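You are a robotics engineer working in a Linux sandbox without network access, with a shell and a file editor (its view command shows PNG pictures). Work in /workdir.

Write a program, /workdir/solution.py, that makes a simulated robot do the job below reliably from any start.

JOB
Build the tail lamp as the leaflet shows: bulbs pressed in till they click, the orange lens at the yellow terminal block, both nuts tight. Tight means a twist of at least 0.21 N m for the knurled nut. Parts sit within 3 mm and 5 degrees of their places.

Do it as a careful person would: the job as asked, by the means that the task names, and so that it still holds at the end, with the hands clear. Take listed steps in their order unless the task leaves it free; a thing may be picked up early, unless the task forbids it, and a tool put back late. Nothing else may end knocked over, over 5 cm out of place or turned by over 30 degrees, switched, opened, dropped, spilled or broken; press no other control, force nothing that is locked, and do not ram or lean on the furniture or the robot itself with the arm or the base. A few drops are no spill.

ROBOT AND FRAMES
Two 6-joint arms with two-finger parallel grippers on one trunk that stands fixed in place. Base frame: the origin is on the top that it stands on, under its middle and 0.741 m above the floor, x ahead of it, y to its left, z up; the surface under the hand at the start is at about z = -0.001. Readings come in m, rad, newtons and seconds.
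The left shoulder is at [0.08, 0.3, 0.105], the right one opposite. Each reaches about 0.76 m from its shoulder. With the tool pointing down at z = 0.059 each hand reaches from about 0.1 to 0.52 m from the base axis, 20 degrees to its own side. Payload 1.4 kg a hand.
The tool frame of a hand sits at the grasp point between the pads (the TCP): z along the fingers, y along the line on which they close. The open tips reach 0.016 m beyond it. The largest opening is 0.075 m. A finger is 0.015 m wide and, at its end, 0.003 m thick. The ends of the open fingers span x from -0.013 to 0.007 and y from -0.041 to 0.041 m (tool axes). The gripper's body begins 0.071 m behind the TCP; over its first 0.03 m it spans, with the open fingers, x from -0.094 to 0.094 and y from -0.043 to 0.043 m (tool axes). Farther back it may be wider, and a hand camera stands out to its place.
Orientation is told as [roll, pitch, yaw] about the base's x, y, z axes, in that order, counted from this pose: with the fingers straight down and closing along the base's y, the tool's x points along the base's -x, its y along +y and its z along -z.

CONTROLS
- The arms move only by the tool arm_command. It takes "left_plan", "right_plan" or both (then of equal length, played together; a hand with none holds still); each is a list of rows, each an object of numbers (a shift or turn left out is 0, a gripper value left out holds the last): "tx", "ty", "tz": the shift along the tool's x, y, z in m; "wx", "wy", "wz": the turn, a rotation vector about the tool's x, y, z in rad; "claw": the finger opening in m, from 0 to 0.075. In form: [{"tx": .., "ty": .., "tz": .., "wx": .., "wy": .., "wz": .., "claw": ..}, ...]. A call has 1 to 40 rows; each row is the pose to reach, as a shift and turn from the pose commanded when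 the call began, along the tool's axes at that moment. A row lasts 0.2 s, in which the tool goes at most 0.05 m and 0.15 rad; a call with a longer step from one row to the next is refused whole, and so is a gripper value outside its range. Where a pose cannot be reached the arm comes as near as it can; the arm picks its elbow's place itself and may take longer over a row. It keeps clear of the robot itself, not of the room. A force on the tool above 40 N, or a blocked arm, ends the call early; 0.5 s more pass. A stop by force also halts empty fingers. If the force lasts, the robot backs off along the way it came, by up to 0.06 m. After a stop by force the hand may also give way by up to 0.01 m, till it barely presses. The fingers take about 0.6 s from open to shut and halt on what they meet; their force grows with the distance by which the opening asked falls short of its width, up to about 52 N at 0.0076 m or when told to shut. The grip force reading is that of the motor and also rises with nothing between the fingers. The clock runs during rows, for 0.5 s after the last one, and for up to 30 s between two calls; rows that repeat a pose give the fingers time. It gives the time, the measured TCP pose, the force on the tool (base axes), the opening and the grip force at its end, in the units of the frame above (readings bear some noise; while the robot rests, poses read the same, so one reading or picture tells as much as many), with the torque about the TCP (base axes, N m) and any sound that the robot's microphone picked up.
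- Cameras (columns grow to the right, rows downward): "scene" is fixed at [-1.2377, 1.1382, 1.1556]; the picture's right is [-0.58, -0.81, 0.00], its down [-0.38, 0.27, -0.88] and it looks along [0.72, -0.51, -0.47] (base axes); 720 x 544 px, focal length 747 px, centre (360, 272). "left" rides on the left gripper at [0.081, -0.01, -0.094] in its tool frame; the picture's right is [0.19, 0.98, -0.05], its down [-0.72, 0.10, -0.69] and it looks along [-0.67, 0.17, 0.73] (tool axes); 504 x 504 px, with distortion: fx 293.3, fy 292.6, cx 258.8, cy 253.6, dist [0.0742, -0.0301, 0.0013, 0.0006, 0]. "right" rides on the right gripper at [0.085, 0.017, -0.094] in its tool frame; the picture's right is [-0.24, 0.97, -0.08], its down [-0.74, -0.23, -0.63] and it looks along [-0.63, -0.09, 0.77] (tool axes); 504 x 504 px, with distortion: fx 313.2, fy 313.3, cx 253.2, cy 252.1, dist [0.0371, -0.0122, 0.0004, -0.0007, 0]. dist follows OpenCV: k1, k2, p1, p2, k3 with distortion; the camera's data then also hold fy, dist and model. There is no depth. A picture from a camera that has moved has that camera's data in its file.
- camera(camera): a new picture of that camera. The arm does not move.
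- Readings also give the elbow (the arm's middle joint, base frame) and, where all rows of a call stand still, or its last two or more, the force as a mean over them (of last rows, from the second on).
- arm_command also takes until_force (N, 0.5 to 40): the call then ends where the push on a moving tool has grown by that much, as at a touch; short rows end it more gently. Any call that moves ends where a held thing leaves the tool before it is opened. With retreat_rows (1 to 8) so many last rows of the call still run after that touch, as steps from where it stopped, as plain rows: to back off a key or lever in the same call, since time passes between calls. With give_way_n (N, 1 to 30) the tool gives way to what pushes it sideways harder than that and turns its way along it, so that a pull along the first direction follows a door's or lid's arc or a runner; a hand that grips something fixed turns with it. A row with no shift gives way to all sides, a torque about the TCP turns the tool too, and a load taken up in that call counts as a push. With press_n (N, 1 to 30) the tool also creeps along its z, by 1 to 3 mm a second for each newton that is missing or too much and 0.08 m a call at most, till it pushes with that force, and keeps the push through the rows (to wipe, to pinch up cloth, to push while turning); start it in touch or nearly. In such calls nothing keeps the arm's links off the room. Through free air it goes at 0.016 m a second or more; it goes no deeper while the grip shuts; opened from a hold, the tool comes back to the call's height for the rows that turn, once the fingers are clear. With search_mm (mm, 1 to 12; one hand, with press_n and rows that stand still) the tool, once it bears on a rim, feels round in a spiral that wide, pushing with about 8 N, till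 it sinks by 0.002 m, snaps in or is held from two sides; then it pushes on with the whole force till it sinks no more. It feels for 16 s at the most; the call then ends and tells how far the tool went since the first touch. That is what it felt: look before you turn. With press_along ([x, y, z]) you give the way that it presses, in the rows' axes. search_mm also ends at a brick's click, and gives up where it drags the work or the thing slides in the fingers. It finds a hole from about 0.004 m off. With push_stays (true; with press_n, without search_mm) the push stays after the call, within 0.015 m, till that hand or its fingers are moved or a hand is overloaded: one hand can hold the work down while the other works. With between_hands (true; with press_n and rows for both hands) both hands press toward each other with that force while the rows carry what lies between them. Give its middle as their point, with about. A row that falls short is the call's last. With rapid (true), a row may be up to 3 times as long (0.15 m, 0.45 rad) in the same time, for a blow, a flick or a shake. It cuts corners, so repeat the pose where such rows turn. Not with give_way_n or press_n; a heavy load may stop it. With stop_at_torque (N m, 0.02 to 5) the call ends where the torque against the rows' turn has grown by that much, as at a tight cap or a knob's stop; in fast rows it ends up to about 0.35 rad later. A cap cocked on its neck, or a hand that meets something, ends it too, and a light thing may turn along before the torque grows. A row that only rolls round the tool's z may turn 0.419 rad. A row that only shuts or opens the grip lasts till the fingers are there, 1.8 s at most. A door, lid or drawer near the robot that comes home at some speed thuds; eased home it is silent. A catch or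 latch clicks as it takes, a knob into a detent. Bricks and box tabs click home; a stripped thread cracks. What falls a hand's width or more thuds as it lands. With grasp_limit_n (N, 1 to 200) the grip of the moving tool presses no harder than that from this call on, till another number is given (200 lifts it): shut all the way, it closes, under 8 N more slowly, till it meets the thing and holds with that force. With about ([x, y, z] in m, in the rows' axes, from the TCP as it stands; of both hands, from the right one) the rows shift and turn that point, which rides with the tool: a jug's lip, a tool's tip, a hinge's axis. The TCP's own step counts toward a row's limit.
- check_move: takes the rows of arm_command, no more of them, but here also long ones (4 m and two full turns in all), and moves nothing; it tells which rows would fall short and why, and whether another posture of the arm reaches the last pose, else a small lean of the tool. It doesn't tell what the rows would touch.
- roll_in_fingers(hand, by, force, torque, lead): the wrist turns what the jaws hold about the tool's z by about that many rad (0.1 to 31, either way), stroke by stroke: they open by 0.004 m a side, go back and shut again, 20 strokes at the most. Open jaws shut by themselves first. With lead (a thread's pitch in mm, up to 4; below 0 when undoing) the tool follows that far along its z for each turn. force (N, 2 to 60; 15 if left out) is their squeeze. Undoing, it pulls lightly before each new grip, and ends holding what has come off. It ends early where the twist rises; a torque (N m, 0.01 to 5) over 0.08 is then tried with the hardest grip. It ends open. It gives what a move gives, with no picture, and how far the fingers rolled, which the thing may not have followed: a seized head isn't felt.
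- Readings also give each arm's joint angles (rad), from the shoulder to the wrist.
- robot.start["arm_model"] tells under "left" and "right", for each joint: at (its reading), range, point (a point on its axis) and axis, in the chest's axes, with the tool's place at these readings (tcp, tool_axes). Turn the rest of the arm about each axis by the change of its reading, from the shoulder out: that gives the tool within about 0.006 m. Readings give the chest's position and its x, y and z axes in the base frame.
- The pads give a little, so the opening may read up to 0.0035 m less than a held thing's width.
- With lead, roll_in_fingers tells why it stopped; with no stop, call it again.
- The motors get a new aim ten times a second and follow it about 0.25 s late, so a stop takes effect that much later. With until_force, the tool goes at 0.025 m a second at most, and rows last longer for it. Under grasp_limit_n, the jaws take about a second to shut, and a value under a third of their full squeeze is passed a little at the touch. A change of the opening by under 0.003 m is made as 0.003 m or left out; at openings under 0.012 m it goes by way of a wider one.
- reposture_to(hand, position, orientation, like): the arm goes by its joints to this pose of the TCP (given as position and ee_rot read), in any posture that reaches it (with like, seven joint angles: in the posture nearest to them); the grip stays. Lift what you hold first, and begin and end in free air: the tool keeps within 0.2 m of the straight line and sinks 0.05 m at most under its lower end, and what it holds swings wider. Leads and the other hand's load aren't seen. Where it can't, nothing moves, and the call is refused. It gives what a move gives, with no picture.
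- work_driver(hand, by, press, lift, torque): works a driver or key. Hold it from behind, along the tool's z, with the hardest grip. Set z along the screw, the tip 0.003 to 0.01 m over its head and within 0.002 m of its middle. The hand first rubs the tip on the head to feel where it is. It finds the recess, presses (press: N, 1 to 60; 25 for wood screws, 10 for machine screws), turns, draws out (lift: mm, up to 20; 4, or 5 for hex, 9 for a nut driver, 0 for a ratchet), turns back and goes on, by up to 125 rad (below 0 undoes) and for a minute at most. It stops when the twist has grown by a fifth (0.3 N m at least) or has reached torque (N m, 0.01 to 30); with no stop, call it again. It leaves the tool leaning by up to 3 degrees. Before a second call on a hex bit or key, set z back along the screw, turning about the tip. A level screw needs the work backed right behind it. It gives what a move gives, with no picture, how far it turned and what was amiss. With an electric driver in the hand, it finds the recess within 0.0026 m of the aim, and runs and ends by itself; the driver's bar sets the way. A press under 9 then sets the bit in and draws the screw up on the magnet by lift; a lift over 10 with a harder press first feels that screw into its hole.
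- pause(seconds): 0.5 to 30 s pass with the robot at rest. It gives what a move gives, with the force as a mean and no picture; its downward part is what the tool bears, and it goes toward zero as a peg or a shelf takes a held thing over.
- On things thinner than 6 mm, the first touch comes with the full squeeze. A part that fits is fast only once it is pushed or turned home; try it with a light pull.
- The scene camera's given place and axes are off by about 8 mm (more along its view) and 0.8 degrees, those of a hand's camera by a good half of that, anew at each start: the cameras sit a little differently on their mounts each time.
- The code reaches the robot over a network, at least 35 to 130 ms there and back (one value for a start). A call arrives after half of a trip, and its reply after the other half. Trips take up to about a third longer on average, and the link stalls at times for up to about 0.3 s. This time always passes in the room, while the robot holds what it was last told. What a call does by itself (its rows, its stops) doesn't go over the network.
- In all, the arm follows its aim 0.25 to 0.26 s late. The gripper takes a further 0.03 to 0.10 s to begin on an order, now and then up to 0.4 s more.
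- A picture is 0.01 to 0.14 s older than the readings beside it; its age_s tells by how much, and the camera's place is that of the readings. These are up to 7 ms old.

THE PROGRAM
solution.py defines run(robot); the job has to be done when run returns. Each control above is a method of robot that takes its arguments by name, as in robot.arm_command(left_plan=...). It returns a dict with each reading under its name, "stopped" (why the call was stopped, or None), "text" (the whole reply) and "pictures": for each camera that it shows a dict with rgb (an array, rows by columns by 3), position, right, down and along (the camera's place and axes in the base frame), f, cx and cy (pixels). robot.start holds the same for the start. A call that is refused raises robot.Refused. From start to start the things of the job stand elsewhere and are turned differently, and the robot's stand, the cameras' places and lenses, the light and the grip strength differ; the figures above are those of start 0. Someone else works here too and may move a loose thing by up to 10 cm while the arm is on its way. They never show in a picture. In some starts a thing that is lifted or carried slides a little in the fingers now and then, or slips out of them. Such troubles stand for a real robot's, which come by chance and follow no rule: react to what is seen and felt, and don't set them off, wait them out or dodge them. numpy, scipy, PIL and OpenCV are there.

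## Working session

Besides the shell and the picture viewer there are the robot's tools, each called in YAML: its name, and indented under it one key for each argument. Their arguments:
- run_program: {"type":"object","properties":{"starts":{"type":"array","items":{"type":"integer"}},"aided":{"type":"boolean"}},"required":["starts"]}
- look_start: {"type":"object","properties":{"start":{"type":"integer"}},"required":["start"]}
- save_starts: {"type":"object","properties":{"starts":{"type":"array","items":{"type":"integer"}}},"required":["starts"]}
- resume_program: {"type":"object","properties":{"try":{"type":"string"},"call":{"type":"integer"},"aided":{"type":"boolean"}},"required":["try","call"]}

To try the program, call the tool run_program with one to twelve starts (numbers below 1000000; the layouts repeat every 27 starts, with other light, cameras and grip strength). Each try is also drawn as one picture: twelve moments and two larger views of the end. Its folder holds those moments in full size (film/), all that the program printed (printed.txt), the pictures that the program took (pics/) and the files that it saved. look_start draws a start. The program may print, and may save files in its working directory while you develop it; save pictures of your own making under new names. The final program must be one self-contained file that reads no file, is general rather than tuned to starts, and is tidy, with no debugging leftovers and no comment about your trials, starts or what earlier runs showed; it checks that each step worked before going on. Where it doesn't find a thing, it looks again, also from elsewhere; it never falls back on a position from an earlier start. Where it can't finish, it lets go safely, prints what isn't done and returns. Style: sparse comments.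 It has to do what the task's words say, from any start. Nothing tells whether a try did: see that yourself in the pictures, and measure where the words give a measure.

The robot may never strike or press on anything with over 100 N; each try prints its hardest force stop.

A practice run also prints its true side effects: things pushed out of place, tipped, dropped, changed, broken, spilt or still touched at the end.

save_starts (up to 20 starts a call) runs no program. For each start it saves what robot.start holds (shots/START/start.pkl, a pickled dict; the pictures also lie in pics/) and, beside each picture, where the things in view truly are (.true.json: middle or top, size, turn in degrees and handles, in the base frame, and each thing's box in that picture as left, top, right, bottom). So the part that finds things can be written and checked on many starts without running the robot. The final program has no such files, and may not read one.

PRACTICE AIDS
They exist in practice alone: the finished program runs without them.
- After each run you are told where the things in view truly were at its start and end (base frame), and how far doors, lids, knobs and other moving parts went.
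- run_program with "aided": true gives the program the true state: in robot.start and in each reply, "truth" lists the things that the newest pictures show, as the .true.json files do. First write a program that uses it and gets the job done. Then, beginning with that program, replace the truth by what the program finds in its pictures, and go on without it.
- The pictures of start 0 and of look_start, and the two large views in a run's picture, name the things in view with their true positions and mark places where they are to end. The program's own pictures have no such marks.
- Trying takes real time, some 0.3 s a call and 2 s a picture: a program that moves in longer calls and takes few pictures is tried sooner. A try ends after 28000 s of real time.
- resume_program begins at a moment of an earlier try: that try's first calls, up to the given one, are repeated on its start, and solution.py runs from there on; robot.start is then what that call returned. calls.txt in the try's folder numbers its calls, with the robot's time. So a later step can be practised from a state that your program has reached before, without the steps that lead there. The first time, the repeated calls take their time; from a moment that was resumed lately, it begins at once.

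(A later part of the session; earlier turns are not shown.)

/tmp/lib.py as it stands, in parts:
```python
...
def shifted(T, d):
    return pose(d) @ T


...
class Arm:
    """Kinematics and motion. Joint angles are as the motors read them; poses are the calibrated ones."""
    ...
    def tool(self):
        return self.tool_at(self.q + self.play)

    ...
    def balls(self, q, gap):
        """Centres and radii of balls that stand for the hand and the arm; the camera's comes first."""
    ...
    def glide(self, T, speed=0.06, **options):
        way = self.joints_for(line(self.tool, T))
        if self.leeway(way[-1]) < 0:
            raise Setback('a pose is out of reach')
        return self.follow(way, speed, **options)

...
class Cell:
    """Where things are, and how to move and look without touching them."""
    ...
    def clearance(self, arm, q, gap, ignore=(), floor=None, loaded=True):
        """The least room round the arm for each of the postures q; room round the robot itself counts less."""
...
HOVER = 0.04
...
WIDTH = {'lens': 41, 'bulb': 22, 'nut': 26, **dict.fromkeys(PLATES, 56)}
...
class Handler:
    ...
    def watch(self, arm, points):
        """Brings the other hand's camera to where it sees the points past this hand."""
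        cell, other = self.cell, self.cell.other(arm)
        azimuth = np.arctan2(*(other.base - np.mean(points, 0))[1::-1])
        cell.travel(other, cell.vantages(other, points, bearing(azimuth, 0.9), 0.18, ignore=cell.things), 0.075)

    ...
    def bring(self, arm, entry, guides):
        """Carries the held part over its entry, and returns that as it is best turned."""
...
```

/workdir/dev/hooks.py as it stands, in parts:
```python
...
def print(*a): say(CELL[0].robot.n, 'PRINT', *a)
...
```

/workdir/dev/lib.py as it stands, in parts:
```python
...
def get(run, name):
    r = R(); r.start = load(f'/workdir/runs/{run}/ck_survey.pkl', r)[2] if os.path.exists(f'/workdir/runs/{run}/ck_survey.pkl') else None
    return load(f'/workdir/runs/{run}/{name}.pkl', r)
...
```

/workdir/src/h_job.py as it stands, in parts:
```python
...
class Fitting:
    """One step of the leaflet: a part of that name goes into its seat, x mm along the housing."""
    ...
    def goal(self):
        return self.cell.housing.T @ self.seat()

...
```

```bash
cd /workdir && cat src/d_vision.py
```

```text
# ---------------------------------------------------------------- pictures

def greenness(rgb):
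    return np.log((rgb[..., 1] + 10) / (rgb[..., 0] + 10))


def looks(tint, rgb):
    r, g, b = np.moveaxis(rgb, -1, 0)
    value = rgb.max(-1)
    saturation, warmth = 1 - (rgb.min(-1) + 1) / (value + 1), (g - b) / np.maximum(r - b, 1)
    return {'white': (saturation < 0.3) & (value > 80),
            'red': (r == value) & (saturation > 0.45) & (warmth < 0.22),
            'orange': (saturation > 0.45) & (warmth > 0.25) & (warmth < 0.9),
            'brass': (saturation > 0.3) & (warmth > 0.3) & (warmth < 1.4),
            'cork': (saturation > 0.3) & (warmth > 0.2) & (warmth < 0.9) & (value > 75),
            'black': (saturation < 0.3) | (value < 75)}[tint]


class View:
    """One picture with its camera. T takes camera coordinates to the base frame."""
    BINS = 8

    def __init__(self, picture):
        self.rgb = np.ascontiguousarray(picture['rgb'])
        self.focal = np.array([picture['f'], picture.get('fy', picture['f'])])
        self.centre = np.array([picture['cx'], picture['cy']]) - 0.5
        self.distortion = [float(v) for v in picture.get('dist', np.zeros(5))]
        axes = np.column_stack([picture['right'], picture['down'], picture['along']])
        self.T = pose(picture['position'], Rotation.from_matrix(axes).as_matrix())
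        self.image = cv2.GaussianBlur(self.rgb.astype(np.float32), (0, 0), 0.7)
        self.free = np.zeros(self.rgb.shape[:2], np.uint8)
        self.free[3:-3, 3:-3] = 1
        self.maps, self.distances = {}, None

    @property
    def eye(self):
        return self.T[:3, 3]

    pivot = eye

    def lens(self, C):
        depth = np.maximum(C[..., 2], 1e-3)
        x, y = C[..., 0] / depth, C[..., 1] / depth
        k1, k2, p1, p2, k3 = self.distortion
        r = np.minimum(x * x + y * y, 2.2)
        gain = 1 + r * (k1 + r * (k2 + r * k3)) + 2 * np.clip(p1 * y + p2 * x, -0.01, 0.01)
        return np.stack([x * gain + p2 * r, y * gain + p1 * r], -1) * self.focal + self.centre

    def project(self, P):
        return self.lens((P - self.eye) @ self.T[:3, :3])

    def cells(self, uv):
        rows, columns = self.free.shape
        return np.clip(uv[..., 1] + 0.5, 0, rows - 1).astype(int), np.clip(uv[..., 0] + 0.5, 0, columns - 1).astype(int)

    def sees(self, P):
        return (self.free[self.cells(self.project(P))] > 0) & ((P - self.eye) @ self.T[:3, 2] > 0.02)

    def colours(self, uv):
        uv = uv.astype(np.float32)
        flat = uv.reshape(-1, uv.shape[-2], 2)
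        return cv2.remap(self.image, flat, None, cv2.INTER_LINEAR, borderMode=cv2.BORDER_REPLICATE).reshape(
            uv.shape[:-1] + (3,))

    def blank(self, P, margin):
        """Leaves out what the convex hull of the points covers."""
        P = P[(P - self.eye) @ self.T[:3, 2] > 0.02]
        if len(P) > 2:
            hull = cv2.convexHull(np.clip(self.project(P), -3000, 3000).round().astype(np.int32))
            cv2.fillConvexPoly(self.free, hull, 0)
            cv2.polylines(self.free, [hull], True, 0, 2 * margin)

    def edge_distances(self):
        if self.distances is None:
            root = 16 * np.sqrt(cv2.GaussianBlur(self.image, (0, 0), 0.7) + 8)
            gx, gy = (cv2.Sobel(root, cv2.CV_32F, *order, scale=0.125) for order in ((1, 0), (0, 1)))
            xx, yy, xy = (cv2.transform(a * b, np.ones((1, 3))) for a, b in ((gx, gx), (gy, gy), (gx, gy)))
            normal, strength = 0.5 * np.arctan2(2 * xy, xx - yy), np.sqrt(xx + yy)
            floor = max(2.0, 3.0 * float(np.percentile(strength[::4, ::4], 30)))
            parts = [(20 * strength * f(normal)).astype(np.int16) for f in (np.cos, np.sin)]
            found = cv2.Canny(*parts, 20 * floor, 34 * floor, L2gradient=True) > 0
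            slot = np.floor(normal / np.pi * self.BINS).astype(int) % self.BINS
            self.distances = np.array([np.minimum(8 * cv2.distanceTransform(
                np.uint8(~(found & ((slot == b) | (slot == (b - 1) % self.BINS)))), cv2.DIST_L2, 3), 255)
                for b in range(self.BINS)], np.uint8)
        return self.distances

    def edge_map(self, blur):
        """For each edge direction: how near an edge is, less what chance would give round about."""
        if blur not in self.maps:
            table = (120 * np.exp(-0.5 * (np.arange(256) / 8 / blur) ** 2)).astype(np.uint8)
            size = int(16 + 10 * blur)
            near = [cv2.LUT(d, table) for d in self.edge_distances()]
            self.maps[blur] = np.array([m.view(np.int8) - cv2.blur(m, (size, size)).view(np.int8) for m in near])
        return self.maps[blur]

    def normals(self, P, tangent):
        uv = self.project(P)
        t = unit(self.project(P + 2e-4 * tangent) - uv)
        return uv, np.stack([-t[..., 1], t[..., 0]], -1)

    def evidence(self, uv, normal, blur):
        slot = np.round(np.arctan2(normal[..., 1], normal[..., 0]) / np.pi * self.BINS).astype(int) % self.BINS
        cells = self.cells(uv)
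        return self.edge_map(blur)[(slot, *cells)] * self.free[cells] / 120

    def match(self, P, tangent, reach, green_inside=False):
        """The likeliest picture edge across each model point: its place, normal and weight."""
        uv, normal = self.normals(P, tangent)
        steps = np.arange(-reach - 1, reach + 1.01, 0.5)
        across = uv[:, None] + normal[:, None] * steps[:, None]
        sideways = normal[:, None, ::-1] * [1, -1]
        profile = sum(self.colours(across + k * sideways) for k in (-1, 0, 1)) / 3
        slope = norm(profile[:, 2:] - profile[:, :-2], axis=2)
        slope *= 8 / np.sqrt(profile.mean((1, 2)) + 8)[:, None]
        inner = slope[:, 1:-1]
        merit = np.sqrt(inner) * np.exp(-0.8 * (steps[2:-2] / reach) ** 2)
        merit *= (inner >= slope[:, :-2]) & (inner > slope[:, 2:]) & (inner > 2)
        if green_inside:
            green = greenness(profile)
            merit *= green[:, :-4] - green[:, 4:] > 0.08
        best, rows = merit.argmax(1), np.arange(len(P))
        a, b, c = (slope[rows, best + i] for i in range(3))
        found = merit[rows, best] > 0
        shift = np.where(found, steps[best + 2] + 0.25 * (a - c) / np.minimum(a - 2 * b + c, -1e-6), 0)
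        return uv + normal * shift[:, None], normal, found * np.minimum(b / 6, 1)


def unhidden(view, P, things):
    keep = np.ones(len(P), bool)
    if len(P):
        middle = P.mean(0)
        spread = norm(P - middle, axis=1).max()
        for thing in things:
            if to_segment(thing.pivot, view.eye, middle) < thing.reach + spread:
                keep &= ~thing.hides(view.eye, P)
    return keep


def outline(thing, view, scene):
    """The edge points that the view shows, except where they graze something in front."""
    P, tangent = thing.edges(view.eye)
    keep = view.sees(P)
    P, tangent = P[keep], tangent[keep]
    aside = np.cross(tangent, P - view.eye)
    aside = 0.008 * aside + 0.002 * unit(aside)
    others = [other for other in scene if other is not thing and other.T[2, 3] > thing.T[2, 3] - 0.002]
    keep = unhidden(view, np.vstack([P + aside, P - aside]), others).reshape(2, -1).all(0)
    keep &= unhidden(view, P, [other for other in scene if other is not thing])
    return P[keep], tangent[keep]


def agreement(thing, views, scene):
    """The visible points of the thing's outline, and how far the pictures bear out each."""
    pieces = [(np.zeros((0, 3)), np.zeros(0))]
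    for view in views:
        P, tangent = outline(thing, view, scene)
        if len(P):
            target, normal, weight = view.match(P, tangent, 2, thing.kind == 'board')
            near = np.abs(((view.project(P) - target) * normal).sum(1)) < 0.9
            if thing.kind == 'bulb':
                local = thing.local(P)
                within = view.cells(view.project(thing.at(local * [0.65, 0.65, 0.7] + 2 * Z)))
                near &= looks('brass', view.image[within]) | (local[:, 2] > 16)
            pieces.append((P, np.minimum(1.5 * weight, 1) * near))
    return joined(pieces)


def support(thing, views, scene):
    """The share of the thing's visible outline that the pictures bear out, and its number of points."""
    good = agreement(thing, views, scene)[1]
    return good.sum() / (len(good) + 4), len(good)


def tint_share(tint, P, views, scene):
    """For each point: the share of the views showing it in which it has that tint, and their number."""
    votes = counts = np.zeros(len(P))
    for view in views:
        shown = view.sees(P)
        shown[shown] = unhidden(view, P[shown], scene)
        votes, counts = votes + shown * looks(tint, view.image[view.cells(view.project(P))]), counts + shown
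    return votes / np.maximum(counts, 1), counts


def spread(shift, rise, tilt, yaw):
    return np.diag([shift, shift, rise, tilt, tilt, yaw]) ** 2 + 1e-12 * np.eye(6)


def fit(things, views, scene, doubts, reaches=(5, 3, 2, 1.5), noise=0.7):
    """Moves the things and cameras named in doubts, within their covariances, so that outlines meet edges.

    Returns the covariance that is left for each.
    """
    slots = {body: slice(6 * i, 6 * i + 6) for i, body in enumerate(doubts)}
    prior, moved = block_diag(*map(inv, doubts.values())), np.zeros(6 * len(slots))
    for stage, reach in enumerate(reaches):
        if stage % 2 == 0:
            outlines = [(thing, view, *outline(thing, view, scene)) for thing in things for view in views]
            outlines = [(thing, view, thing.local(P), T @ thing.T[:3, :3]) for thing, view, P, T in outlines if len(P)]
        matches = [view.match(thing.at(P), T @ thing.T[:3, :3].T, reach, thing.kind == 'board')
                   for thing, view, P, T in outlines]
        for _ in range(3):
            A, b = prior.copy(), -prior @ moved
            for (thing, view, local, _), (target, normal, weight) in zip(outlines, matches):
                P = thing.at(local)
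                values = ((view.project(P + 1e-5 * np.eye(4, 3)[:, None]) - target) * normal).sum(-1)
                miss, slope = values[3], (values[:3] - values[3]).T / 1e-5
                weight = weight / (1 + (miss / max(0.45, reach / 4)) ** 2) ** (1 + (reach <= 2)) / noise ** 2
                blocks = [(slots[body], sign * np.c_[slope, np.cross(P - body.pivot, slope)])
                          for body, sign in ((thing, 1), (thing.carrier, 1), (view, -1)) if body in slots]
                for rows, J in blocks:
                    b[rows] -= J.T @ (weight * miss)
                    for columns, K in blocks:
                        A[rows, columns] += J.T @ (weight[:, None] * K)
            step = np.linalg.solve(A, b)
            moved += step
            for body, slot in slots.items():
                body.T = twist(step[slot], body.pivot) @ body.T
    covariance = inv(A)
    return {body: covariance[slot, slot] for body, slot in slots.items()}


def rate(motions, outlines, blur):
    """How well the outlines would meet picture edges after each of the motions."""
    total = np.zeros(len(motions))
    for view, P, tangent in outlines:
        thin = len(P) // 90 + 1
        P, tangent = P[::thin], tangent[::thin]
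        for first in range(0, len(motions), 2000):
            M = motions[first:first + 2000]
            uv, normal = view.normals(put(M, P), tangent @ np.swapaxes(M[:, :3, :3], 1, 2))
            total[first:first + 2000] += thin * view.evidence(uv, normal, blur).sum(1)
    return total


def best_of(rated, count):
    return [entry for _, entry in sorted(rated, key=lambda pair: -pair[0])[:count]]


def peaks(places, scores, apart, count):
    order, chosen = np.argsort(-scores)[:4000], []
    while len(order) and len(chosen) < count:
        chosen.append(order[0])
        order = order[norm(places[order] - places[order[0]], axis=1) > apart]
    return chosen


def likely_motions(things, views, scene, doubt, pivot, draws=2500, count=5):
    """Random search for the common motions of the things that bring them onto picture edges."""
    outlines = []
    for view in views:
        P, tangent = joined([thing.edges(view.eye) for thing in things])
        uv = view.project(P)
        keep = (np.abs(uv - view.centre) < view.centre + 40).all(1)
        keep &= unhidden(view, P, scene)
        if keep.any():
            outlines.append((view, P[keep], tangent[keep]))
    root = np.linalg.cholesky(doubt)
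    x = RNG.normal(size=(draws, 6)) @ root.T
    marks = things[0].pivot + things[0].reach * np.vstack([np.eye(3), -np.eye(3)])
    places = views[0].project(put(twist(x, pivot), marks)).reshape(draws, -1)
    found = []
    for best in x[peaks(places, rate(twist(x, pivot), outlines, 4), 16, count)]:
        for size, blur in ((0.3, 4), (0.15, 4), (0.1, 1.5), (0.05, 1.5)):
            near = best + size * np.r_[np.zeros((1, 6)), RNG.normal(size=(120, 6))] @ root.T
            best = near[rate(twist(near, pivot), outlines, blur).argmax()]
        found.append(twist(best, pivot))
    return found


def best_fit(thing, starts, views, scene, doubt):
    """Fits the thing from each start, leaves it at the best result and returns its support."""
    results = []
    for thing.T in starts:
        fit([thing], views, scene, {thing: doubt})
        share, count = support(thing, views, scene)
        results.append(((share - 0.25) * count, share, thing.T))
    _, share, thing.T = max(results, key=lambda result: result[0])
    return share


def orient_bulb(bulb, axes, views, scene):
    """With the glass where it is: the likeliest poses among those with these axes, by the look of the brass base."""
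    scene, start, glass, results = [other for other in scene if other is not bulb], bulb.T, bulb.pivot, []
    for axis in axes:
        bulb.T = pose(glass - GLASS * bulb.k * axis, swing(start[:3, 2], axis) @ start[:3, :3])
        spots = bulb.at(grid((-3, 3), (-3, 3), (3, 7, 11)))
        shares, counts = tint_share('brass', spots, views, [Thing('glass', pose(glass), 1.15 * bulb.k)] + scene)
        edges = sum(view.evidence(*view.normals(*outline(bulb, view, scene)), 1.5).sum() for view in views)
        results.append(((shares @ counts + 2) / (counts.sum() + 4) * (edges + 1), bulb.T))
    bulb.T = start
    return best_of(results, 3)


def track(thing, views, scene, doubt, **search):
    others = [other for other in scene if other is not thing]
    motions = likely_motions([thing], views, others, doubt, thing.pivot, **search)
    return best_fit(thing, [thing.T] + [M @ thing.T for M in motions], views, scene, doubt)


def sweep(thing, places, views, scene, blur, tile=0.06):
    """How well the thing, turned as it is, would meet picture edges with its origin at each of the places."""
    scores, counts, start = np.zeros(len(places)), np.zeros(len(places)), thing.T
    tiles = np.floor(places[:, :2] / tile) @ [1000, 1]
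    for key in np.unique(tiles):
        members = np.flatnonzero(tiles == key)
        middle = places[members].mean(0)
        thing.T = pose(middle, start[:3, :3])
        for view in views:
            if not view.sees(places[members]).any() and thing.reach < tile:
                continue
            P, tangent = thing.edges(view.eye)
            thin = len(P) // (40 if thing.reach < 0.05 else 90) + 1
            P, normal = P[::thin], view.normals(P[::thin], tangent[::thin])[1]
            shown = members[unhidden(view, places[members] - middle + thing.pivot, scene)]
            uv = view.project(P + (places[shown] - middle)[:, None])
            scores[shown] += view.evidence(uv, normal, blur).sum(1) / len(P)
            counts[shown] += view.free[view.cells(uv)].mean(1)
    thing.T = start
    return scores / (counts + 0.7)
```

```bash
cd /workdir && cat dev/hooks.py dev/r_p5.py; cat dev/lib.py; cat sm lg ed.py; cat summ.py | head -30
```

```text
class Spy:
    def __init__(self, robot, n=0):
        self.r, self.n, self.start, self.Refused, self.log, self.truth = robot, n, robot.start, robot.Refused, [], {}
    def __getattr__(self, name):
        f = getattr(self.r, name)
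        def call(**k):
            self.n += 1
            r = f(**k)
            for t in r.get('truth', []): self.truth[t['name']] = t
            if name == 'check_move':
                if 'fall short' in r['text']: say(self.n, 'CHECK', r['text'][:260])
            elif name != 'camera':
                self.log.append((self.n, name, k, {a: b for a, b in r.items() if a not in ('pictures', 'truth')}))
                odd = {a: b for a, b in r.items() if not a.startswith(('left_', 'right_', 'chest', 'time', 'text', 'pictures', 'truth')) and 'joints allow' not in a and b}
                if odd: say(self.n, name, odd)
            return r
        return call
SHOT = [0]
def snap(cell, views, things, tag, point=None, scale=2):
    ims = [overlay(v, things, cell.things, scale, None if point is None else (point, 800)) for v in views]
    SHOT[0] += 1; cv2.imwrite(f'o{cell.robot.n:04d}_{tag.replace(" ", "_")}.jpg', np.hstack(ims))
def rel(cell, t):
    M = inv(cell.housing.T) @ t.T
    return f'{M[:3, 3] / cell.k} ax {np.degrees(M[:2, 2])} yaw {np.degrees(np.arctan2(M[1, 0], M[0, 0])):.2f}'
def _wrap(cls, name, after):
    f = getattr(cls, name)
    def g(self, *a, **k):
        r = f(self, *a, **k); after(self, r, *a, **k); return r
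    setattr(cls, name, g)
def _obs(self, views, arm):
    c, t = self.cell, arm.held
    dump((c, views, t, arm), c.robot, f'd{c.robot.n:04d}_obs.pkl')
    say(c.robot.n, 'observe', t.name, rel(c, t), 'sup', np.array([support(x, [v], c.things) for x in (t, c.housing) for v in views]).ravel(), 'trim', twist_of(arm.trim, arm.tool[:3, 3]) * 1e3, 'grip', arm.grip[:3, 3] * 1e3, np.degrees(turn_of(arm.grip[:3, :3] @ FINGERS_DOWN)), 'H', c.housing.T[:2, 3] * 1e3)
    snap(c, views, c.lamp + [t], 'obs_' + t.name, *((None, 2) if t.kind in PLATES else (t.T[:3, 3], 3)))
_wrap(Hands, 'observe', _obs)
_settle = Arm.settle
def settle(self, T, points, tol, *a, **k):
    n, e = self.robot.n, self.error(T, points, tol); r = _settle(self, T, points, tol, *a, **k)
    say(self.robot.n, '  settle', self.side, f'{e:.1f} -> {self.error(T, points, tol):.1f} in', self.robot.n - n, ((put(T, points) - put(self.tool, points)) * 1e3).ravel()); return r
Arm.settle = settle
_track = track
def track(thing, views, scene, doubt, **k):
    T = thing.T; r = _track(thing, views, scene, doubt, **k)
    caller = sys._getframe(1).f_code.co_name
    if caller != 'examine':
        if caller != 'check_hold' or r < 0.65: say('  track', caller, thing.name, f'{r:.2f} credit {credit(thing, views, scene) if thing.name in MARKS else 0:.2f}', twist_of(thing.T @ inv(T), thing.pivot) * 1e3)
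        if caller != 'check_hold' or r < 0.65: snap(CELL[0], views, [thing], caller + '_' + thing.name)
        if caller == 'verify': say(CELL[0].robot.n, 'VERIFY', thing.name, f'{r:.2f}', rel(CELL[0], thing))
        if caller != 'check_hold' or r < 0.6: dump((CELL[0], views, thing, T), CELL[0].robot, f'd{CELL[0].robot.n:04d}_{caller}.pkl')
    return r
CELL = [None]
def save(cell, tag, *more):
    dump((cell, cell.robot.n, cell.robot.start, more), cell.robot, f'ck_{tag}.pkl'); say('CHECKPOINT', tag, cell.robot.n)
def restore(robot, run, tag):
    spy = Spy(robot)
    cell, spy.n, spy.start, more = load(f'/workdir/runs/{run}_start{os.getcwd().split("start")[-1].split("_")[0]}/ck_{tag}.pkl', spy)
    CELL[0] = cell
    return (cell, *more)
def holes(cell, t):
    M = inv(cell.housing.T) @ t.T
    P = put(M, np.outer(STUDS, X) * cell.k) / cell.k
    P = P[np.argsort(P[:, 0])]
    return f'{(P - np.outer(STUDS, X) - 55.9 * Z).ravel()} roll {np.degrees(M[1, 2]):.1f}'
def _before(cls, name, before):
    f = getattr(cls, name)
    def g(self, *a, **k):
        before(self, *a, **k); return f(self, *a, **k)
    setattr(cls, name, g)
JOB = [None]
def _att(self):
    say(self.cell.robot.n, 'STEP', self.name, self.x, f'cpu {time.process_time():.0f}'); save(self.cell, f'{self.cell.robot.n}', JOB[0].steps)
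_before(Fitting, 'attempt', _att)
_before(Fitting, 'enter', lambda s: save(s.cell, f'{s.cell.robot.n}', JOB[0].steps))
_before(Fitting, 'screw_on', lambda s: save(s.cell, f'{s.cell.robot.n}', JOB[0].steps))
def print(*a): say(CELL[0].robot.n, 'PRINT', *a)
_before(Hands, 'grasp', lambda s, arm, t, plan: say(s.cell.robot.n, 'GRASP', arm.side, t.name, t.pivot * 1e3, t.axis, f'cost {plan[0]:.1f} tilt', np.degrees(plan[2][0, 2]).round(), 'gap', round(plan[3] * 1e3)))
_examine = Survey.examine
SEEN = []
def examine(self, thing, views):
    r = _examine(self, thing, views); SEEN.append((r, thing)); return r
Survey.examine = examine
def _search(self, r, name, places, views, wanted=1):
    c = self.cell; say(c.robot.n, 'SEARCH', name, [t.pivot * 1e3 for t in r], np.array(sorted([m for m, _ in SEEN])[::-1][:wanted + 2]), f'cpu {time.process_time():.0f}'); SEEN.clear()
    if sys._getframe(2).f_code.co_name == 'hunt':
        snap(c, views, r + c.lamp, 'hunt_' + name); dump((c, views, name, places[::7], r), c.robot, f'd{c.robot.n:04d}_hunt.pkl')
_wrap(Survey, 'search', _search)
def begin(robot):
    job = JOB[0] = Job(Spy(robot)); CELL[0] = job.cell; job.prepare(); save(job.cell, 'survey', job.steps)
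    return job
def resume(robot, run, tag):
    cell, steps = restore(robot, run, tag)
    job = JOB[0] = Job.__new__(Job); job.cell, job.hands, job.steps = cell, Hands(cell), steps
    return job
_turn_nut = Fitting.turn_nut
def turn_nut(self, stroke):
    log = self.cell.robot.log; n = len(log); r = _turn_nut(self, stroke)
    say(self.cell.robot.n, 'TURN', f'{self.place_of(self.thing)[1]:.1f}', len(stroke), r, ' '.join(f'{e[3][self.arm.side + "_moment"][2] * 100:.0f}' for e in log[n + 1:]))
    return r
Fitting.turn_nut = turn_nut
_lift = Hands.lift
def lift(self, arm):
    log = self.cell.robot.log; n = len(log); z = arm.reading[2, 3]; name = arm.held.name
    try: _lift(self, arm)
    finally:
        r = log[n][3]
        if name in PLATES: say(self.cell.robot.n, 'LIFT', name, f"{(r[arm.side + '_position'][2] - z) * 1e3:.1f}", r[arm.side + '_contact_force'], r[arm.side + '_moment'])
Hands.lift = lift
def _prep(self, r): save(self.cell, 'survey', self.steps)
_wrap(Job, 'prepare', _prep)
def _init(self, r, robot): JOB[0] = self; CELL[0] = self.cell
_wrap(Job, '__init__', _init)
_run = run
def run(robot):
    try: _run(Spy(robot))
    except Exception: say('EXC', traceback.format_exc())
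    say(f'cpu {time.process_time():.0f}')
    pickle.dump(CELL[0].robot.log, open('calls.pkl', 'wb'))
import sys, subprocess, os
os.environ['OMP_NUM_THREADS']='1'
subprocess.run(['bash','-c','cat src/[a-h]_*.py dev/dbg.py > /tmp/lib0.py'],cwd='/workdir'); sys.path.insert(0,'/tmp')
from lib0 import *
class R:
    class Refused(Exception): pass
    def check_move(self, **k): return {'text': 'ok'}
def get(run, name):
    r = R(); r.start = load(f'/workdir/runs/{run}/ck_survey.pkl', r)[2] if os.path.exists(f'/workdir/runs/{run}/ck_survey.pkl') else None
    return load(f'/workdir/runs/{run}/{name}.pkl', r)
def rel(cell, t):
    M = inv(cell.housing.T) @ t.T
    return f'{M[:3, 3] / cell.k} ax {np.degrees(M[:2, 2])} yaw {np.degrees(np.arctan2(M[1, 0], M[0, 0])):.2f}'
#!/bin/bash
# sm RUN : one summary per start
for d in /workdir/runs/$1_start*; do echo "== $(basename $d) steps $(grep -c VERIFY $d/log.txt) obs $(grep -c observe $d/log.txt) $(tail -1 $d/log.txt | cut -c1-30)"; grep "PRINT\|Error\|'stopped'" $d/log.txt | sed "s/  */ /g; s/; the commanded.*//; s/PRINT //; s/arm_command {'stopped': //" | cut -c1-${2:-130} | head -${3:-14}; done
#!/bin/bash
# lg RUN START [tail] [width]
grep -v "CHECKPOINT\|^    \|^  File\|^\['hous\|^Traceback" /workdir/runs/$1_start$2/log.txt | grep -v "settle.* in [012] " | sed "s/  */ /g; s/, 'stopped in.*//" | tail -n ${3:-30} | cut -c1-${4:-200}
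def sub(path, old, new):
    path='/workdir/src/'+[f for f in __import__('os').listdir('/workdir/src') if f.startswith(path+'_')][0] if len(path)==1 else path
    s=open(path).read(); assert s.count(old)==1,(path,s.count(old),old); open(path,'w').write(s.replace(old,new))
def cut(path, a, b, new):
    path='/workdir/src/'+[f for f in __import__('os').listdir('/workdir/src') if f.startswith(path+'_')][0] if len(path)==1 else path
    s=open(path).read(); assert s.count(a)==1,(a,s.count(a)); i=s.index(a); j=len(s) if b is None else s.index(b,i+1); open(path,'w').write(s[:i]+new+s[j:])
import json,sys,glob,pickle
import numpy as np
for s in range(30):
    th={}
    for c in ['scene','left','right']:
        for t in json.load(open(f'shots/{s}/pics/000_{c}.true.json'))['things']:
            k=(t['name'],tuple(t['centre']))
            if k not in th: th[k]=t
    o=f'{s:2d} '
    for t in th.values():
        n=t['name']
        c=[int(round(v*1000)) for v in t['centre']]
        if n=='lamp housing': o+=f"H{c[0]},{c[1]} L{t['size'][0]} y{t['yaw']:.0f} z{t['foot_top_z'][0]}|"
        elif n in('reflector plate','cork gasket','lamp bezel'): o+=f"{n.split()[-1][0]}{c[0]},{c[1]}"+(f"t{t['tilt']}" if t['tilt'] else '')+' '
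        elif 'lens' in n: o+=f"{n[0].upper()}{c[0]},{c[1]}"+(f"t{t['tilt']}" if t['tilt'] else '')+' '
        elif 'bulb' in n: o+=f"B{c[0]},{c[1]}"+(f"t{t['tilt']}" if t['tilt'] else '')+' '
        elif 'nut' in n: o+=f"N{c[0]},{c[1]}"+(f"t{t['tilt']}" if t['tilt'] else '')+' '
    print(o)
for s in range(0,12):
    st=pickle.load(open(f'shots/{s}/start.pkl','rb'))
    o=''
    for h in('left','right'):
        R=np.array(st['arm_model'][h]['tool_axes']).T
        p=st['pictures'][h]
        o+=f"{np.round(R.T@(p['position']-st[h+'_position']),3)} {np.round(R.T@p['along'],2)} f{p['f']} {p['rgb'].shape[:2]} k{p.get('dist',[0])[0]} {p.get('model')}|"
    print(s,o)
```

```bash
cd /workdir && ./sm 038 110 9 | head -90; grep -n "GRASP\|could not be reached\|settle" runs/038_start168/log.txt | sed -n 1,40p | sed "s/  */ /g" | cut -c1-170
```

```text
== 038_start162 steps 0 obs 0 73 SEARCH bezel [array([ 344.2
== 038_start164 steps 5 obs 11 299 observe orange lens [-54.4
== 038_start165 steps 11 obs 69 cpu 177
98 Setback: the left arm has no clear way.
127 Setback: the left arm has no clear way.
154 Setback: the left arm has no clear way.
270 Setback: the bulb has slipped.
295 Setback: the bulb has to be laid down and gripped anew.
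340 Setback: the bulb has slipped.
459 Setback: a pose is out of reach.
701 Setback: the white lens does not go in.
766 Setback: the left arm has no clear way.
== 038_start166 steps 4 obs 15 cpu 219
200 Setback: the bulb has slipped.
229 Setback: the bulb has slipped.
313 Setback: the bulb has slipped.
352 Setback: the bulb has slipped.
412 Setback: the bulb does not sit in its place.
471 Setback: the bulb cannot be gripped as it lies.
551 Setback: the bulb was not found.
633 Setback: the bulb was not found.
715 Setback: the bulb was not found.
== 038_start167 steps 4 obs 7 cpu 184
212 Setback: the bulb is no longer where it was seen.
235 Setback: the bulb has to be laid down and gripped anew.
298 Setback: the bulb does not sit in its place.
398 Setback: the bulb was not found.
492 Setback: the bulb was not found.
586 Setback: the bulb was not found.
683 Setback: the bulb was not found.
779 Setback: the bulb was not found.
779 Stopped: too many attempts failed.
== 038_start168 steps 11 obs 45 cpu 131
246 Setback: the bulb does not go in.
269 Setback: the bulb could not be reached as it lies.
288 Setback: the bulb could not be reached as it lies.
308 Setback: the bulb could not be reached as it lies.
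328 Setback: the bulb could not be reached as it lies.
486 Setback: the orange lens is no longer where it was seen.
968 The tail lamp is built.
== 038_start169 steps 4 obs 5 cpu 238
106 Setback: the left arm has no clear way.
264 Setback: the bulb does not sit in its place.
361 Setback: the bulb was not found.
455 Setback: the bulb was not found.
503 Setback: the bulb cannot be gripped as it lies.
585 Setback: the bulb was not found.
667 Setback: the bulb was not found.
754 Setback: the bulb was not found.
836 Setback: the bulb was not found.
== 038_start170 steps 11 obs 44 cpu 131
248 Setback: the bulb has slipped.
925 The tail lamp is built.
== 038_start171 steps 3 obs 6 cpu 82
206 Setback: the bulb does not sit in its place.
214 Setback: the bulb is no longer where it was seen.
228 Setback: the bulb is no longer where it was seen.
242 Setback: the bulb is no longer where it was seen.
256 Setback: the bulb is no longer where it was seen.
270 Setback: the bulb is no longer where it was seen.
284 Setback: the bulb is no longer where it was seen.
298 Setback: the bulb is no longer where it was seen.
298 Stopped: too many attempts failed.
== 038_start172 steps 11 obs 33 cpu 114
637 Setback: the right arm has no clear way.
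842 The tail lamp is built.
== 038_start173 steps 11 obs 26 cpu 133
212 Setback: the bulb cannot be gripped as it lies.
220 Setback: the bulb cannot be gripped as it lies.
228 Setback: the bulb cannot be gripped as it lies.
236 Setback: the bulb cannot be gripped as it lies.
244 Setback: the bulb cannot be gripped as it lies.
260 Setback: a pose is out of reach.
297 Setback: the bulb has slipped.
771 The tail lamp is built.
== 038_start174 steps 4 obs 7 cpu 157
213 Setback: the bulb has slipped.
250 Setback: the bulb has slipped.
274 Setback: the bulb is no longer where it was seen.
311 Setback: the bulb has to be laid down and gripped anew.
373 Setback: the bulb does not sit in its place.
402 Setback: the bulb cannot be gripped as it lies.
494 Setback: the bulb was not found.
589 Setback: the bulb was not found.
589 Stopped: too many attempts failed.
12:89 GRASP right reflector [ 223.55 -257.93 15.45] [ 0. -0. 1.] cost 2.7 tilt -20.0 gap 74
14:93 settle right 1.0 -> 1.0 in 0 [ 1.41 -0.35 0.16]
15:95 settle right 1.7 -> 0.8 in 1 [0.75 0.58 0.14]
24:118 GRASP left bulb [240.08 364.01 30.94] [0. 0.02 1. ] cost 0.6 tilt -5.0 gap 39
26:124 settle left 0.4 -> 0.4 in 0 [ 0.5 0.15 -0.56]
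27:125 settle left 1.0 -> 1.0 in 0 [ 0.64 -0.33 -0.9 ]
37:161 GRASP left bulb [416.61 352.6 15.38] [-0.52 -0.83 0.2 ] cost 8.2 tilt 29.0 gap 28
39:166 settle left 0.4 -> 0.4 in 0 [-0.29 -0.58 -0.24]
40:168 settle left 1.5 -> 0.3 in 1 [-0.13 0.21 0.21]
59:257 GRASP left bulb [298.99 324.47 15.79] [-0.98 0.04 0.19] cost 9.1 tilt 37.0 gap 32
61:263 settle left 0.6 -> 0.6 in 0 [0.08 0.89 0.78]
62:269 settle left 4.4 -> 3.5 in 5 [-3.73 0. -1.85]
63:269 PRINT Setback: the bulb could not be reached as it lies.
67:278 GRASP left bulb [298.96 324.76 15.99] [-0.98 0.04 0.19] cost 9.1 tilt 37.0 gap 32
69:282 settle left 0.5 -> 0.5 in 0 [0.28 0.52 1.18]
70:288 settle left 3.1 -> 2.8 in 5 [-2.69 -0. -1.96]
71:288 PRINT Setback: the bulb could not be reached as it lies.
75:297 GRASP left bulb [298.89 324.78 16.1 ] [-0.98 0.05 0.21] cost 8.9 tilt 37.0 gap 33
77:302 settle left 0.5 -> 0.5 in 0 [0.41 0.52 0.71]
78:308 settle left 3.0 -> 2.6 in 5 [-2.73 -0.24 -1.48]
79:308 PRINT Setback: the bulb could not be reached as it lies.
83:317 GRASP left bulb [298.93 324.8 15.9 ] [-0.98 0.05 0.21] cost 9.0 tilt 37.0 gap 32
85:322 settle left 0.7 -> 0.7 in 0 [0.09 1.1 0.45]
86:328 settle left 3.1 -> 2.8 in 5 [-2.85 -0.71 -1.63]
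87:328 PRINT Setback: the bulb could not be reached as it lies.
91:337 GRASP left bulb [298.97 324.76 16. ] [-0.98 0.05 0.2 ] cost 9.0 tilt 37.0 gap 33
93:343 settle left 0.9 -> 0.9 in 0 [0.33 1.19 1.14]
94:349 settle left 2.4 -> 2.5 in 5 [-2.68 -0.3 -1.29]
105:398 GRASP left bulb [251.39 175.78 46.59] [0. 0. 1.] cost 0.6 tilt -5.0 gap 39
107:402 settle left 0.2 -> 0.2 in 0 [-0.23 -0. 0.66]
108:405 settle left 1.3 -> 0.7 in 2 [ 0.09 -0.77 0.18]
115:419 GRASP left bulb [338.73 421.07 34.13] [-0.02 -0. 1. ] cost 0.5 tilt -5.0 gap 39
117:423 settle left 0.4 -> 0.4 in 0 [ 0.4 0.32 -0.67]
118:424 settle left 0.6 -> 0.6 in 0 [ 0.01 0.76 -0.18]
126:451 GRASP right gasket [ 307.52 -265.64 16.3 ] [-0.01 -0. 1. ] cost 2.5 tilt -20.0 gap 74
128:456 settle right 0.7 -> 0.7 in 0 [ 0.91 0.41 -0.43]
129:459 settle right 1.5 -> 0.7 in 2 [ 0.28 -0.77 -0.08]
138:481 GRASP left orange lens [356.18 159.18 16.97] [-0. -0. 1.] cost 0.8 tilt -5.0 gap 58
144:495 GRASP left orange lens [401.42 121.3 17.32] [-0. 0. 1.] cost 1.0 tilt -10.0 gap 58
146:499 settle left 0.6 -> 0.6 in 0 [-0.87 -0.25 -0.11]
```

```bash
cd /workdir && grep -B6 "no clear way" runs/038_start165/log.txt runs/038_start169/log.txt runs/038_start172/log.txt | grep -v settle | sed "s/  */ /g; s/^runs.038_start//; s/.log.txt//" | cut -c1-220 | tail -32; cat smoke.py; ls runs/038_start165 | grep -v "^o0\|^d0" | tr '\n' ' '
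```

```text
165-96 LIFT reflector 18.8 [0.2, -0.9, -3.8] [0.0, 0.01, 0.0]
165:98 PRINT Setback: the left arm has no clear way.
--
165-113 SEARCH reflector [array([ 194.83, -257.94, 15.53])] [0.8 0.47 0.4 ] cpu 41
165-113 GRASP right reflector [ 194.83 -257.94 15.53] [-0.03 0. 1. ] cost 2.8 tilt -20.0 gap 69
165- track grasp reflector 0.94 credit 0.98 [ 0.2 0.03 0.57 -4.33 13.19 -2.06]
165-125 LIFT reflector 19.9 [0.5, 0.1, -3.4] [-0.02, -0.04, -0.01]
165:127 PRINT Setback: the left arm has no clear way.
--
165-142 SEARCH reflector [array([ 194.31, -258.24, 15.64])] [0.58 0.32 0.3 ] cpu 44
165-142 GRASP right reflector [ 194.31 -258.24 15.64] [-0.01 0.01 1. ] cost 2.8 tilt -20.0 gap 69
165- track grasp reflector 0.95 credit 0.99 [ 1.57 -0.04 1.2 2.21 3.38 3.86]
165-152 LIFT reflector 18.7 [0.0, 1.5, -4.3] [0.0, -0.09, -0.03]
165:154 PRINT Setback: the left arm has no clear way.
--
165-CHECKPOINT 746 746
165-748 GRASP right bezel [ 359.36 -259.73 16.12] [-0.03 0. 1. ] cost 3.5 tilt -15.0 gap 71
165- track grasp bezel 0.88 credit 0.88 [-1.52 0.4 0.55 -2.41 16.98 1.61]
165-764 LIFT bezel 17.9 [-0.8, 0.1, -3.8] [-0.04, -0.04, -0.04]
165:766 PRINT Setback: the left arm has no clear way.
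--
169-CHECKPOINT 91 91
169-93 GRASP right reflector [ 218.91 -267.05 17.1 ] [0. 0. 1.] cost 2.2 tilt -15.0 gap 69
169- track grasp reflector 0.93 credit 0.96 [-0.98 0.1 -0.1 -5.03 -5.9 0.49]
169-104 LIFT reflector 19.7 [0.1, 0.0, -3.5] [-0.09, -0.07, -0.02]
169:106 PRINT Setback: the left arm has no clear way.
--
172-621 STEP nut 112.0 cpu 105
172-CHECKPOINT 621 621
172-623 GRASP left nut [385.43 384.21 10.76] [ 0.03 -0. 1. ] cost 0.8 tilt 0.0 gap 40
172- track grasp nut 0.74 credit 0.74 [ 0.55 -0.34 -0.42 -15.74 6.1 29.3 ]
172:637 PRINT Setback: the right arm has no clear way.
import runpy, pickle, os
os.makedirs('/tmp/smoke', exist_ok=True); os.chdir('/tmp/smoke'); open('log.txt','w')
class R:
    class Refused(Exception): pass
    start = pickle.load(open('/workdir/shots/1/start.pkl','rb'))
    def check_move(self, **k): return {'text': 'ok'}
    def arm_command(self, **k): raise self.Refused('smoke')
    camera = arm_command
runpy.run_path('/workdir/solution.py')['run'](R())
print(open('log.txt').read()[-700:])
calls.pkl calls.txt ck_106.pkl ck_1075.pkl ck_1094.pkl ck_1107.pkl ck_135.pkl ck_162.pkl ck_187.pkl ck_213.pkl ck_234.pkl ck_246.pkl ck_265.pkl ck_282.pkl ck_304.pkl ck_326.pkl ck_356.pkl ck_381.pkl ck_409.pkl ck_444.pkl ck_469.pkl ck_491.pkl ck_517.pkl ck_533.pkl ck_552.pkl ck_572.pkl ck_584.pkl ck_601.pkl ck_613.pkl ck_629.pkl ck_712.pkl ck_734.pkl ck_746.pkl ck_774.pkl ck_795.pkl ck_842.pkl ck_85.pkl ck_862.pkl ck_875.pkl ck_survey.pkl d1075_verify.pkl d1080_grasp.pkl d1096_obs.pkl d1100_obs.pkl d1103_obs.pkl d1107_obs.pkl d1235_verify.pkl film film.png log.txt o1075_verify_nut.jpg o1080_grasp_nut.jpg o1096_obs_nut.jpg o1100_obs_nut.jpg o1103_obs_nut.jpg o1107_obs_nut.jpg o1235_verify_nut.jpg pics printed.txt solution.py 
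```

```bash
cd /workdir && cat >> dev/lib.py <<'E'
def ideal(cell):
    def send(self, aims, claw=None, **o):
        self.aim = np.array(aims[-1]); self.q = self.aim - self.bias
        if claw is not None: self.gap = claw
        if self.held: self.held.T = self.tool @ self.grip
        return True
    Arm.send = send
    Arm.trace = lambda self, path, claw=None, free=True, **o: self.send([path[-1] + self.bias], claw)
    Arm.fingers = lambda self, gap, force=0: setattr(self, 'gap', gap)
E
cat > dev/t50.py <<'E'
from lib import *
import glob
for run,n,name,x in (('038_start165',90,'reflector',0),('038_start169',97,'reflector',0),('038_start172',628,'nut',112)):
    fs=sorted(glob.glob(f'../runs/{run}/d*_grasp.pkl')); f=min(fs,key=lambda f:abs(int(f.split('/d')[-1][:4])-n))
    cell,views,thing,T=get(run,f.split('/')[-1][:-4]); ideal(cell)
    arm=views[0].arm; F=Fitting(cell,name,x); F.arm,F.thing=arm,thing
    arm.glide(shifted(arm.tool,-HOVER*Z)); arm.held,arm.grip=thing,inv(arm.tool)@thing.T; arm.gap=WIDTH[thing.kind]*cell.k
    arm.glide(shifted(arm.tool,HOVER*Z))
    other=cell.other(arm)
    route=Cell.route
    def spy(self,a,goal,gap):
        r=route(self,a,goal,gap); print(' route',a.side,a.q.round(2),goal.round(2),gap,a.gap,self.clearance(a,np.array([a.q,goal]),gap)*1e3,r is not None); return r
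    Cell.route=spy
    for i in range(1):
        q=other.q
        try: F.bring()
        except Setback as e: print(e)
    Cell.route=route
E
cd dev && python3 t50.py
```

```text
 route right [ 0.21 -0.58  2.44  1.16  1.22 -1.33] [ 1.26  0.83  0.77  1.16  1.44 -0.27] 0.055383074491692205 0.055383074491692205 [ 2.34 16.81] True
the left arm has no clear way
 route right [ 0.07 -0.43  2.37  1.13  1.32 -1.54] [ 1.18  0.88  0.68  1.26  1.46 -0.42] 0.052740044224900015 0.052740044224900015 [ 1.41 16.29] True
 route left [-0.88  0.1   1.7   1.29  1.53  0.05] [-0.67 -0.2   2.43  1.18  0.67  0.42] 0.075 0.0749 [28.   15.79] True
 route left [-0.17  0.43  1.56  1.16  1.6  -0.44] [ 1.08  0.29  1.64  1.18  1.6  -0.57] 0.0241369208833142 0.0241369208833142 [-6.35  9.26] True
 route right [ 0.21  0.11  1.7   1.35  1.6  -0.04] [ 0.28 -0.7   2.83  0.09  0.86  1.85] 0.075 0.0745 [28.   21.88] True
```

```bash
cd /workdir/dev && cat > t51.py <<'E'
from lib import *
import glob
for run,n,name,x in (('038_start165',90,'reflector',0),('038_start169',97,'reflector',0),('038_start172',628,'nut',112)):
    fs=sorted(glob.glob(f'../runs/{run}/d*_grasp.pkl')); f=min(fs,key=lambda f:abs(int(f.split('/d')[-1][:4])-n))
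    cell,views,thing,T=get(run,f.split('/')[-1][:-4]); ideal(cell)
    arm=views[0].arm; F=Fitting(cell,name,x); F.arm,F.thing=arm,thing
    arm.glide(shifted(arm.tool,-HOVER*Z)); arm.held,arm.grip=thing,inv(arm.tool)@thing.T; arm.gap=WIDTH[thing.kind]*cell.k
    arm.glide(shifted(arm.tool,HOVER*Z))
    other=cell.other(arm)
    F.watch=lambda d:None; F.bring()
    print(cell.housing.T[:3,3], arm.tool[:3,3], arm.tool[:3,:3].round(2).T.tolist())
    c,r=other.balls(other.q,other.gap); c2,r2=arm.balls(arm.q,arm.gap)
    D=norm(c[:,None]-c2,axis=-1)-r[:,None]-r2
    print((D.min(1)[-14:]*1e3).round(), D.argmin(1)[-14:]-len(r2))
    cl=Cell.clearance; L=[]
    def spy(self,*a,**k):
        r=cl(self,*a,**k); L.append(r); return r
    Cell.clearance=spy; tr=Cell.travel; Cell.travel=lambda s,a,g,gap:print('goals',len(g))
    for i in range(3):
        L.clear(); Fitting.watch(F,0.18); A=np.concatenate(L); print(len(A), np.percentile(A,[10,50,90,100])*1e3)
    Cell.clearance=cl; Cell.travel=tr
E
python3 t51.py
```

```text
[0.21 0.18 0.  ] [0.21 0.18 0.09] [[-0.01, -0.94, -0.34], [-1.0, 0.01, -0.0], [0.01, 0.34, -0.94]]
[ 93.  76.  81. 105. 110. 126. 245. 214. 187. 168. 157. 146. 283. 277.] [-55 -55 -55 -55  -2  -2  -2  -2  -2  -2  -2  -1  -2  -2]
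goals 0
3011 [-91.77 -49.81 -24.35  12.66]
goals 0
3040 [-92.44 -49.91 -24.76   6.14]
goals 0
3000 [-92.39 -49.84 -24.08   9.43]
[0.24 0.17 0.  ] [0.24 0.15 0.09] [[-0.01, -0.97, -0.26], [-1.0, 0.01, 0.01], [-0.01, 0.26, -0.97]]
[121. 110. 116. 137. 145. 155. 256. 228. 206. 191. 177. 170. 289. 285.] [-55 -55 -55 -55  -2  -1  -2  -2  -2  -2  -1  -1  -2  -2]
goals 3
3236 [-85.98 -42.28 -17.14  22.05]
goals 1
3212 [-85.04 -43.25 -19.26  21.79]
goals 2
3200 [-85.6  -42.98 -18.36  14.55]
[0.24 0.15 0.  ] [0.23 0.04 0.09] [[0.1, 1.0, -0.0], [1.0, -0.1, 0.02], [0.02, -0.0, -1.0]]
[236. 231. 215. 207. 210. 212. 149. 144. 149. 164. 187. 216. 152. 163.] [-29  -2  -2  -2  -2  -1  -1  -1  -1  -1  -1  -1  -2  -1]
goals 3
2712 [-82.82 -49.15 -27.21  28.  ]
goals 4
2719 [-81.78 -49.46 -26.64  28.  ]
goals 13
2684 [-81.81 -48.75 -25.69  28.  ]
```

```bash
cd /workdir && for s in 165 168 170 172 173; do echo == $s; grep "observe" runs/038_start$s/log.txt | sed "s/  */ /g" | awk '{print $3}' | uniq -c | tr '\n' ' '; echo; done; grep "observe.*lens" runs/038_start165/log.txt | sed "s/  */ /g; s/yaw.*sup/sup/; s/trim.*grip/grip/; s/observe//; s/\. / /g" | cut -c1-170 | sed -n 1,60p | awk 'NR<=8 || (NR>20 && NR<42)'
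```

```text
== 165
      6 reflector      12 bulb       4 gasket       2 orange       2 red      23 white      12 bezel       8 nut 
== 168
      2 reflector      23 bulb       2 gasket       4 orange       4 red       2 white       4 bezel       4 nut 
== 170
      2 reflector      10 bulb       2 gasket       8 orange       6 red       2 white       6 bezel       8 nut 
== 172
      2 reflector       5 bulb       4 gasket       4 orange       8 red       2 white       4 bezel       4 nut 
== 173
      2 reflector       6 bulb       2 gasket       4 orange       2 red       4 white       2 bezel       4 nut 
574  orange lens [-55.54 -2.36 66.32] ax [-0.11 0.53] sup [ 0.74 71 0.5 87 0.66 42 0.67 8 ] grip [ 0.2 -0.2 28.87] [ 0.18 4.45 -0.35] H [210.59 179.28]
578  orange lens [-55.92 -0.34 28.07] ax [0.31 0.34] sup [ 0.88 49 0.76 33 0.74 44 0.67 8 ] grip [ 0.42 -0.23 28.77] [-0.09 4.63 1.31] H [210.58 179.22]
603  red lens [-2.48 -0.46 64.15] ax [-0.73 -0.26] sup [ 0.81 72 0.32 90 0.5 21 0.51 61 ] grip [-1.08 -0.09 30.41] [-0.03 4.68 -1.25] H [210.27 179.45]
607  red lens [-1.11 -0.32 28.26] ax [ 0.33 -0.19] sup [ 0.73 48 0.62 17 0.43 23 0.48 43 ] grip [ 0.21 -0.21 28.86] [-0.38 5.01 -0.99] H [210.57 179.66]
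631  white lens [52 -0.92 64.35] ax [-0.32 -0.05] sup [ 0.75 71 0.34 72 0.57 27 0.73 51 ] grip [ 0.29 -0.04 29.41] [-0.5 4.57 1.68] H [210.23 179.1 ]
634  white lens [53.48 -0.88 63.82] ax [0.72 0.22] sup [ 0.76 71 0.59 64 0.46 24 0.66 50 ] grip [ 0.82 0 28.85] [-0.74 5.04 1.57] H [210.28 178.93]
638  white lens [57.65 1.02 31.53] ax [-8.11 -1.45] sup [ 0.76 60 0.82 29 0.57 39 0.82 40 ] grip [-1.8 -0.36 28.64] [ 0.31 -3.19 1.3 ] H [210.52 178.87]
641  white lens [55.83 -0.47 48.85] ax [-0.08 0.24] sup [ 0.73 66 0 0 0.37 33 0.77 40 ] grip [-1.38 -0.55 28.15] [ 0.44 -2.88 3.48] H [210.61 178.97]
686  white lens [57.11 -0.33 38.19] ax [-0.22 -0.19] sup [ 0.68 65 0 0 0.47 34 0.45 36 ] grip [-1.44 -0.37 28.39] [ 0.11 -2.95 4.18] H [210.85 178.71]
689  white lens [55.15 -1.11 44.22] ax [0.49 0.35] sup [ 0.74 65 0 0 0.48 31 0.47 38 ] grip [-1.59 -0.29 28.51] [ 0.01 -2.81 4.33] H [210.88 179.07]
693  white lens [57.32 0.72 37.56] ax [-0.3 -0.39] sup [ 0.7 65 0 0 0.5 32 0.49 35 ] grip [-1.61 -0.3 28.51] [ 0.01 -3.06 4.36] H [210.73 178.73]
696  white lens [54.15 -1.5 43.53] ax [ 0.75 -0.1 ] sup [ 0.64 65 0 0 0.49 34 0.42 36 ] grip [-1.61 -0.22 28.51] [-0.4 -3 3.4] H [210.84 178.85]
700  white lens [57.25 -0.47 38.27] ax [-0.24 0.49] sup [ 0.74 64 0 0 0.56 30 0.31 36 ] grip [-1.54 -0.37 28.35] [ 0.12 -3.01 2.85] H [210.72 178.77]
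736  white lens [54.06 0.81 65.53] ax [-0.14 -0.44] sup [ 0.75 70 0.78 65 0.52 22 0.3 79 ] grip [ 0.14 -0.04 28.64] [-0.66 4.39 0.15] H [210.37 178.71]
740  white lens [56.54 0.95 28.24] ax [-0.28 -0.77] sup [ 0.8 49 0.36 7 0.58 39 0.33 77 ] grip [-0.22 0.18 28.73] [-1.19 3.76 0 ] H [210.68 178.74]
```

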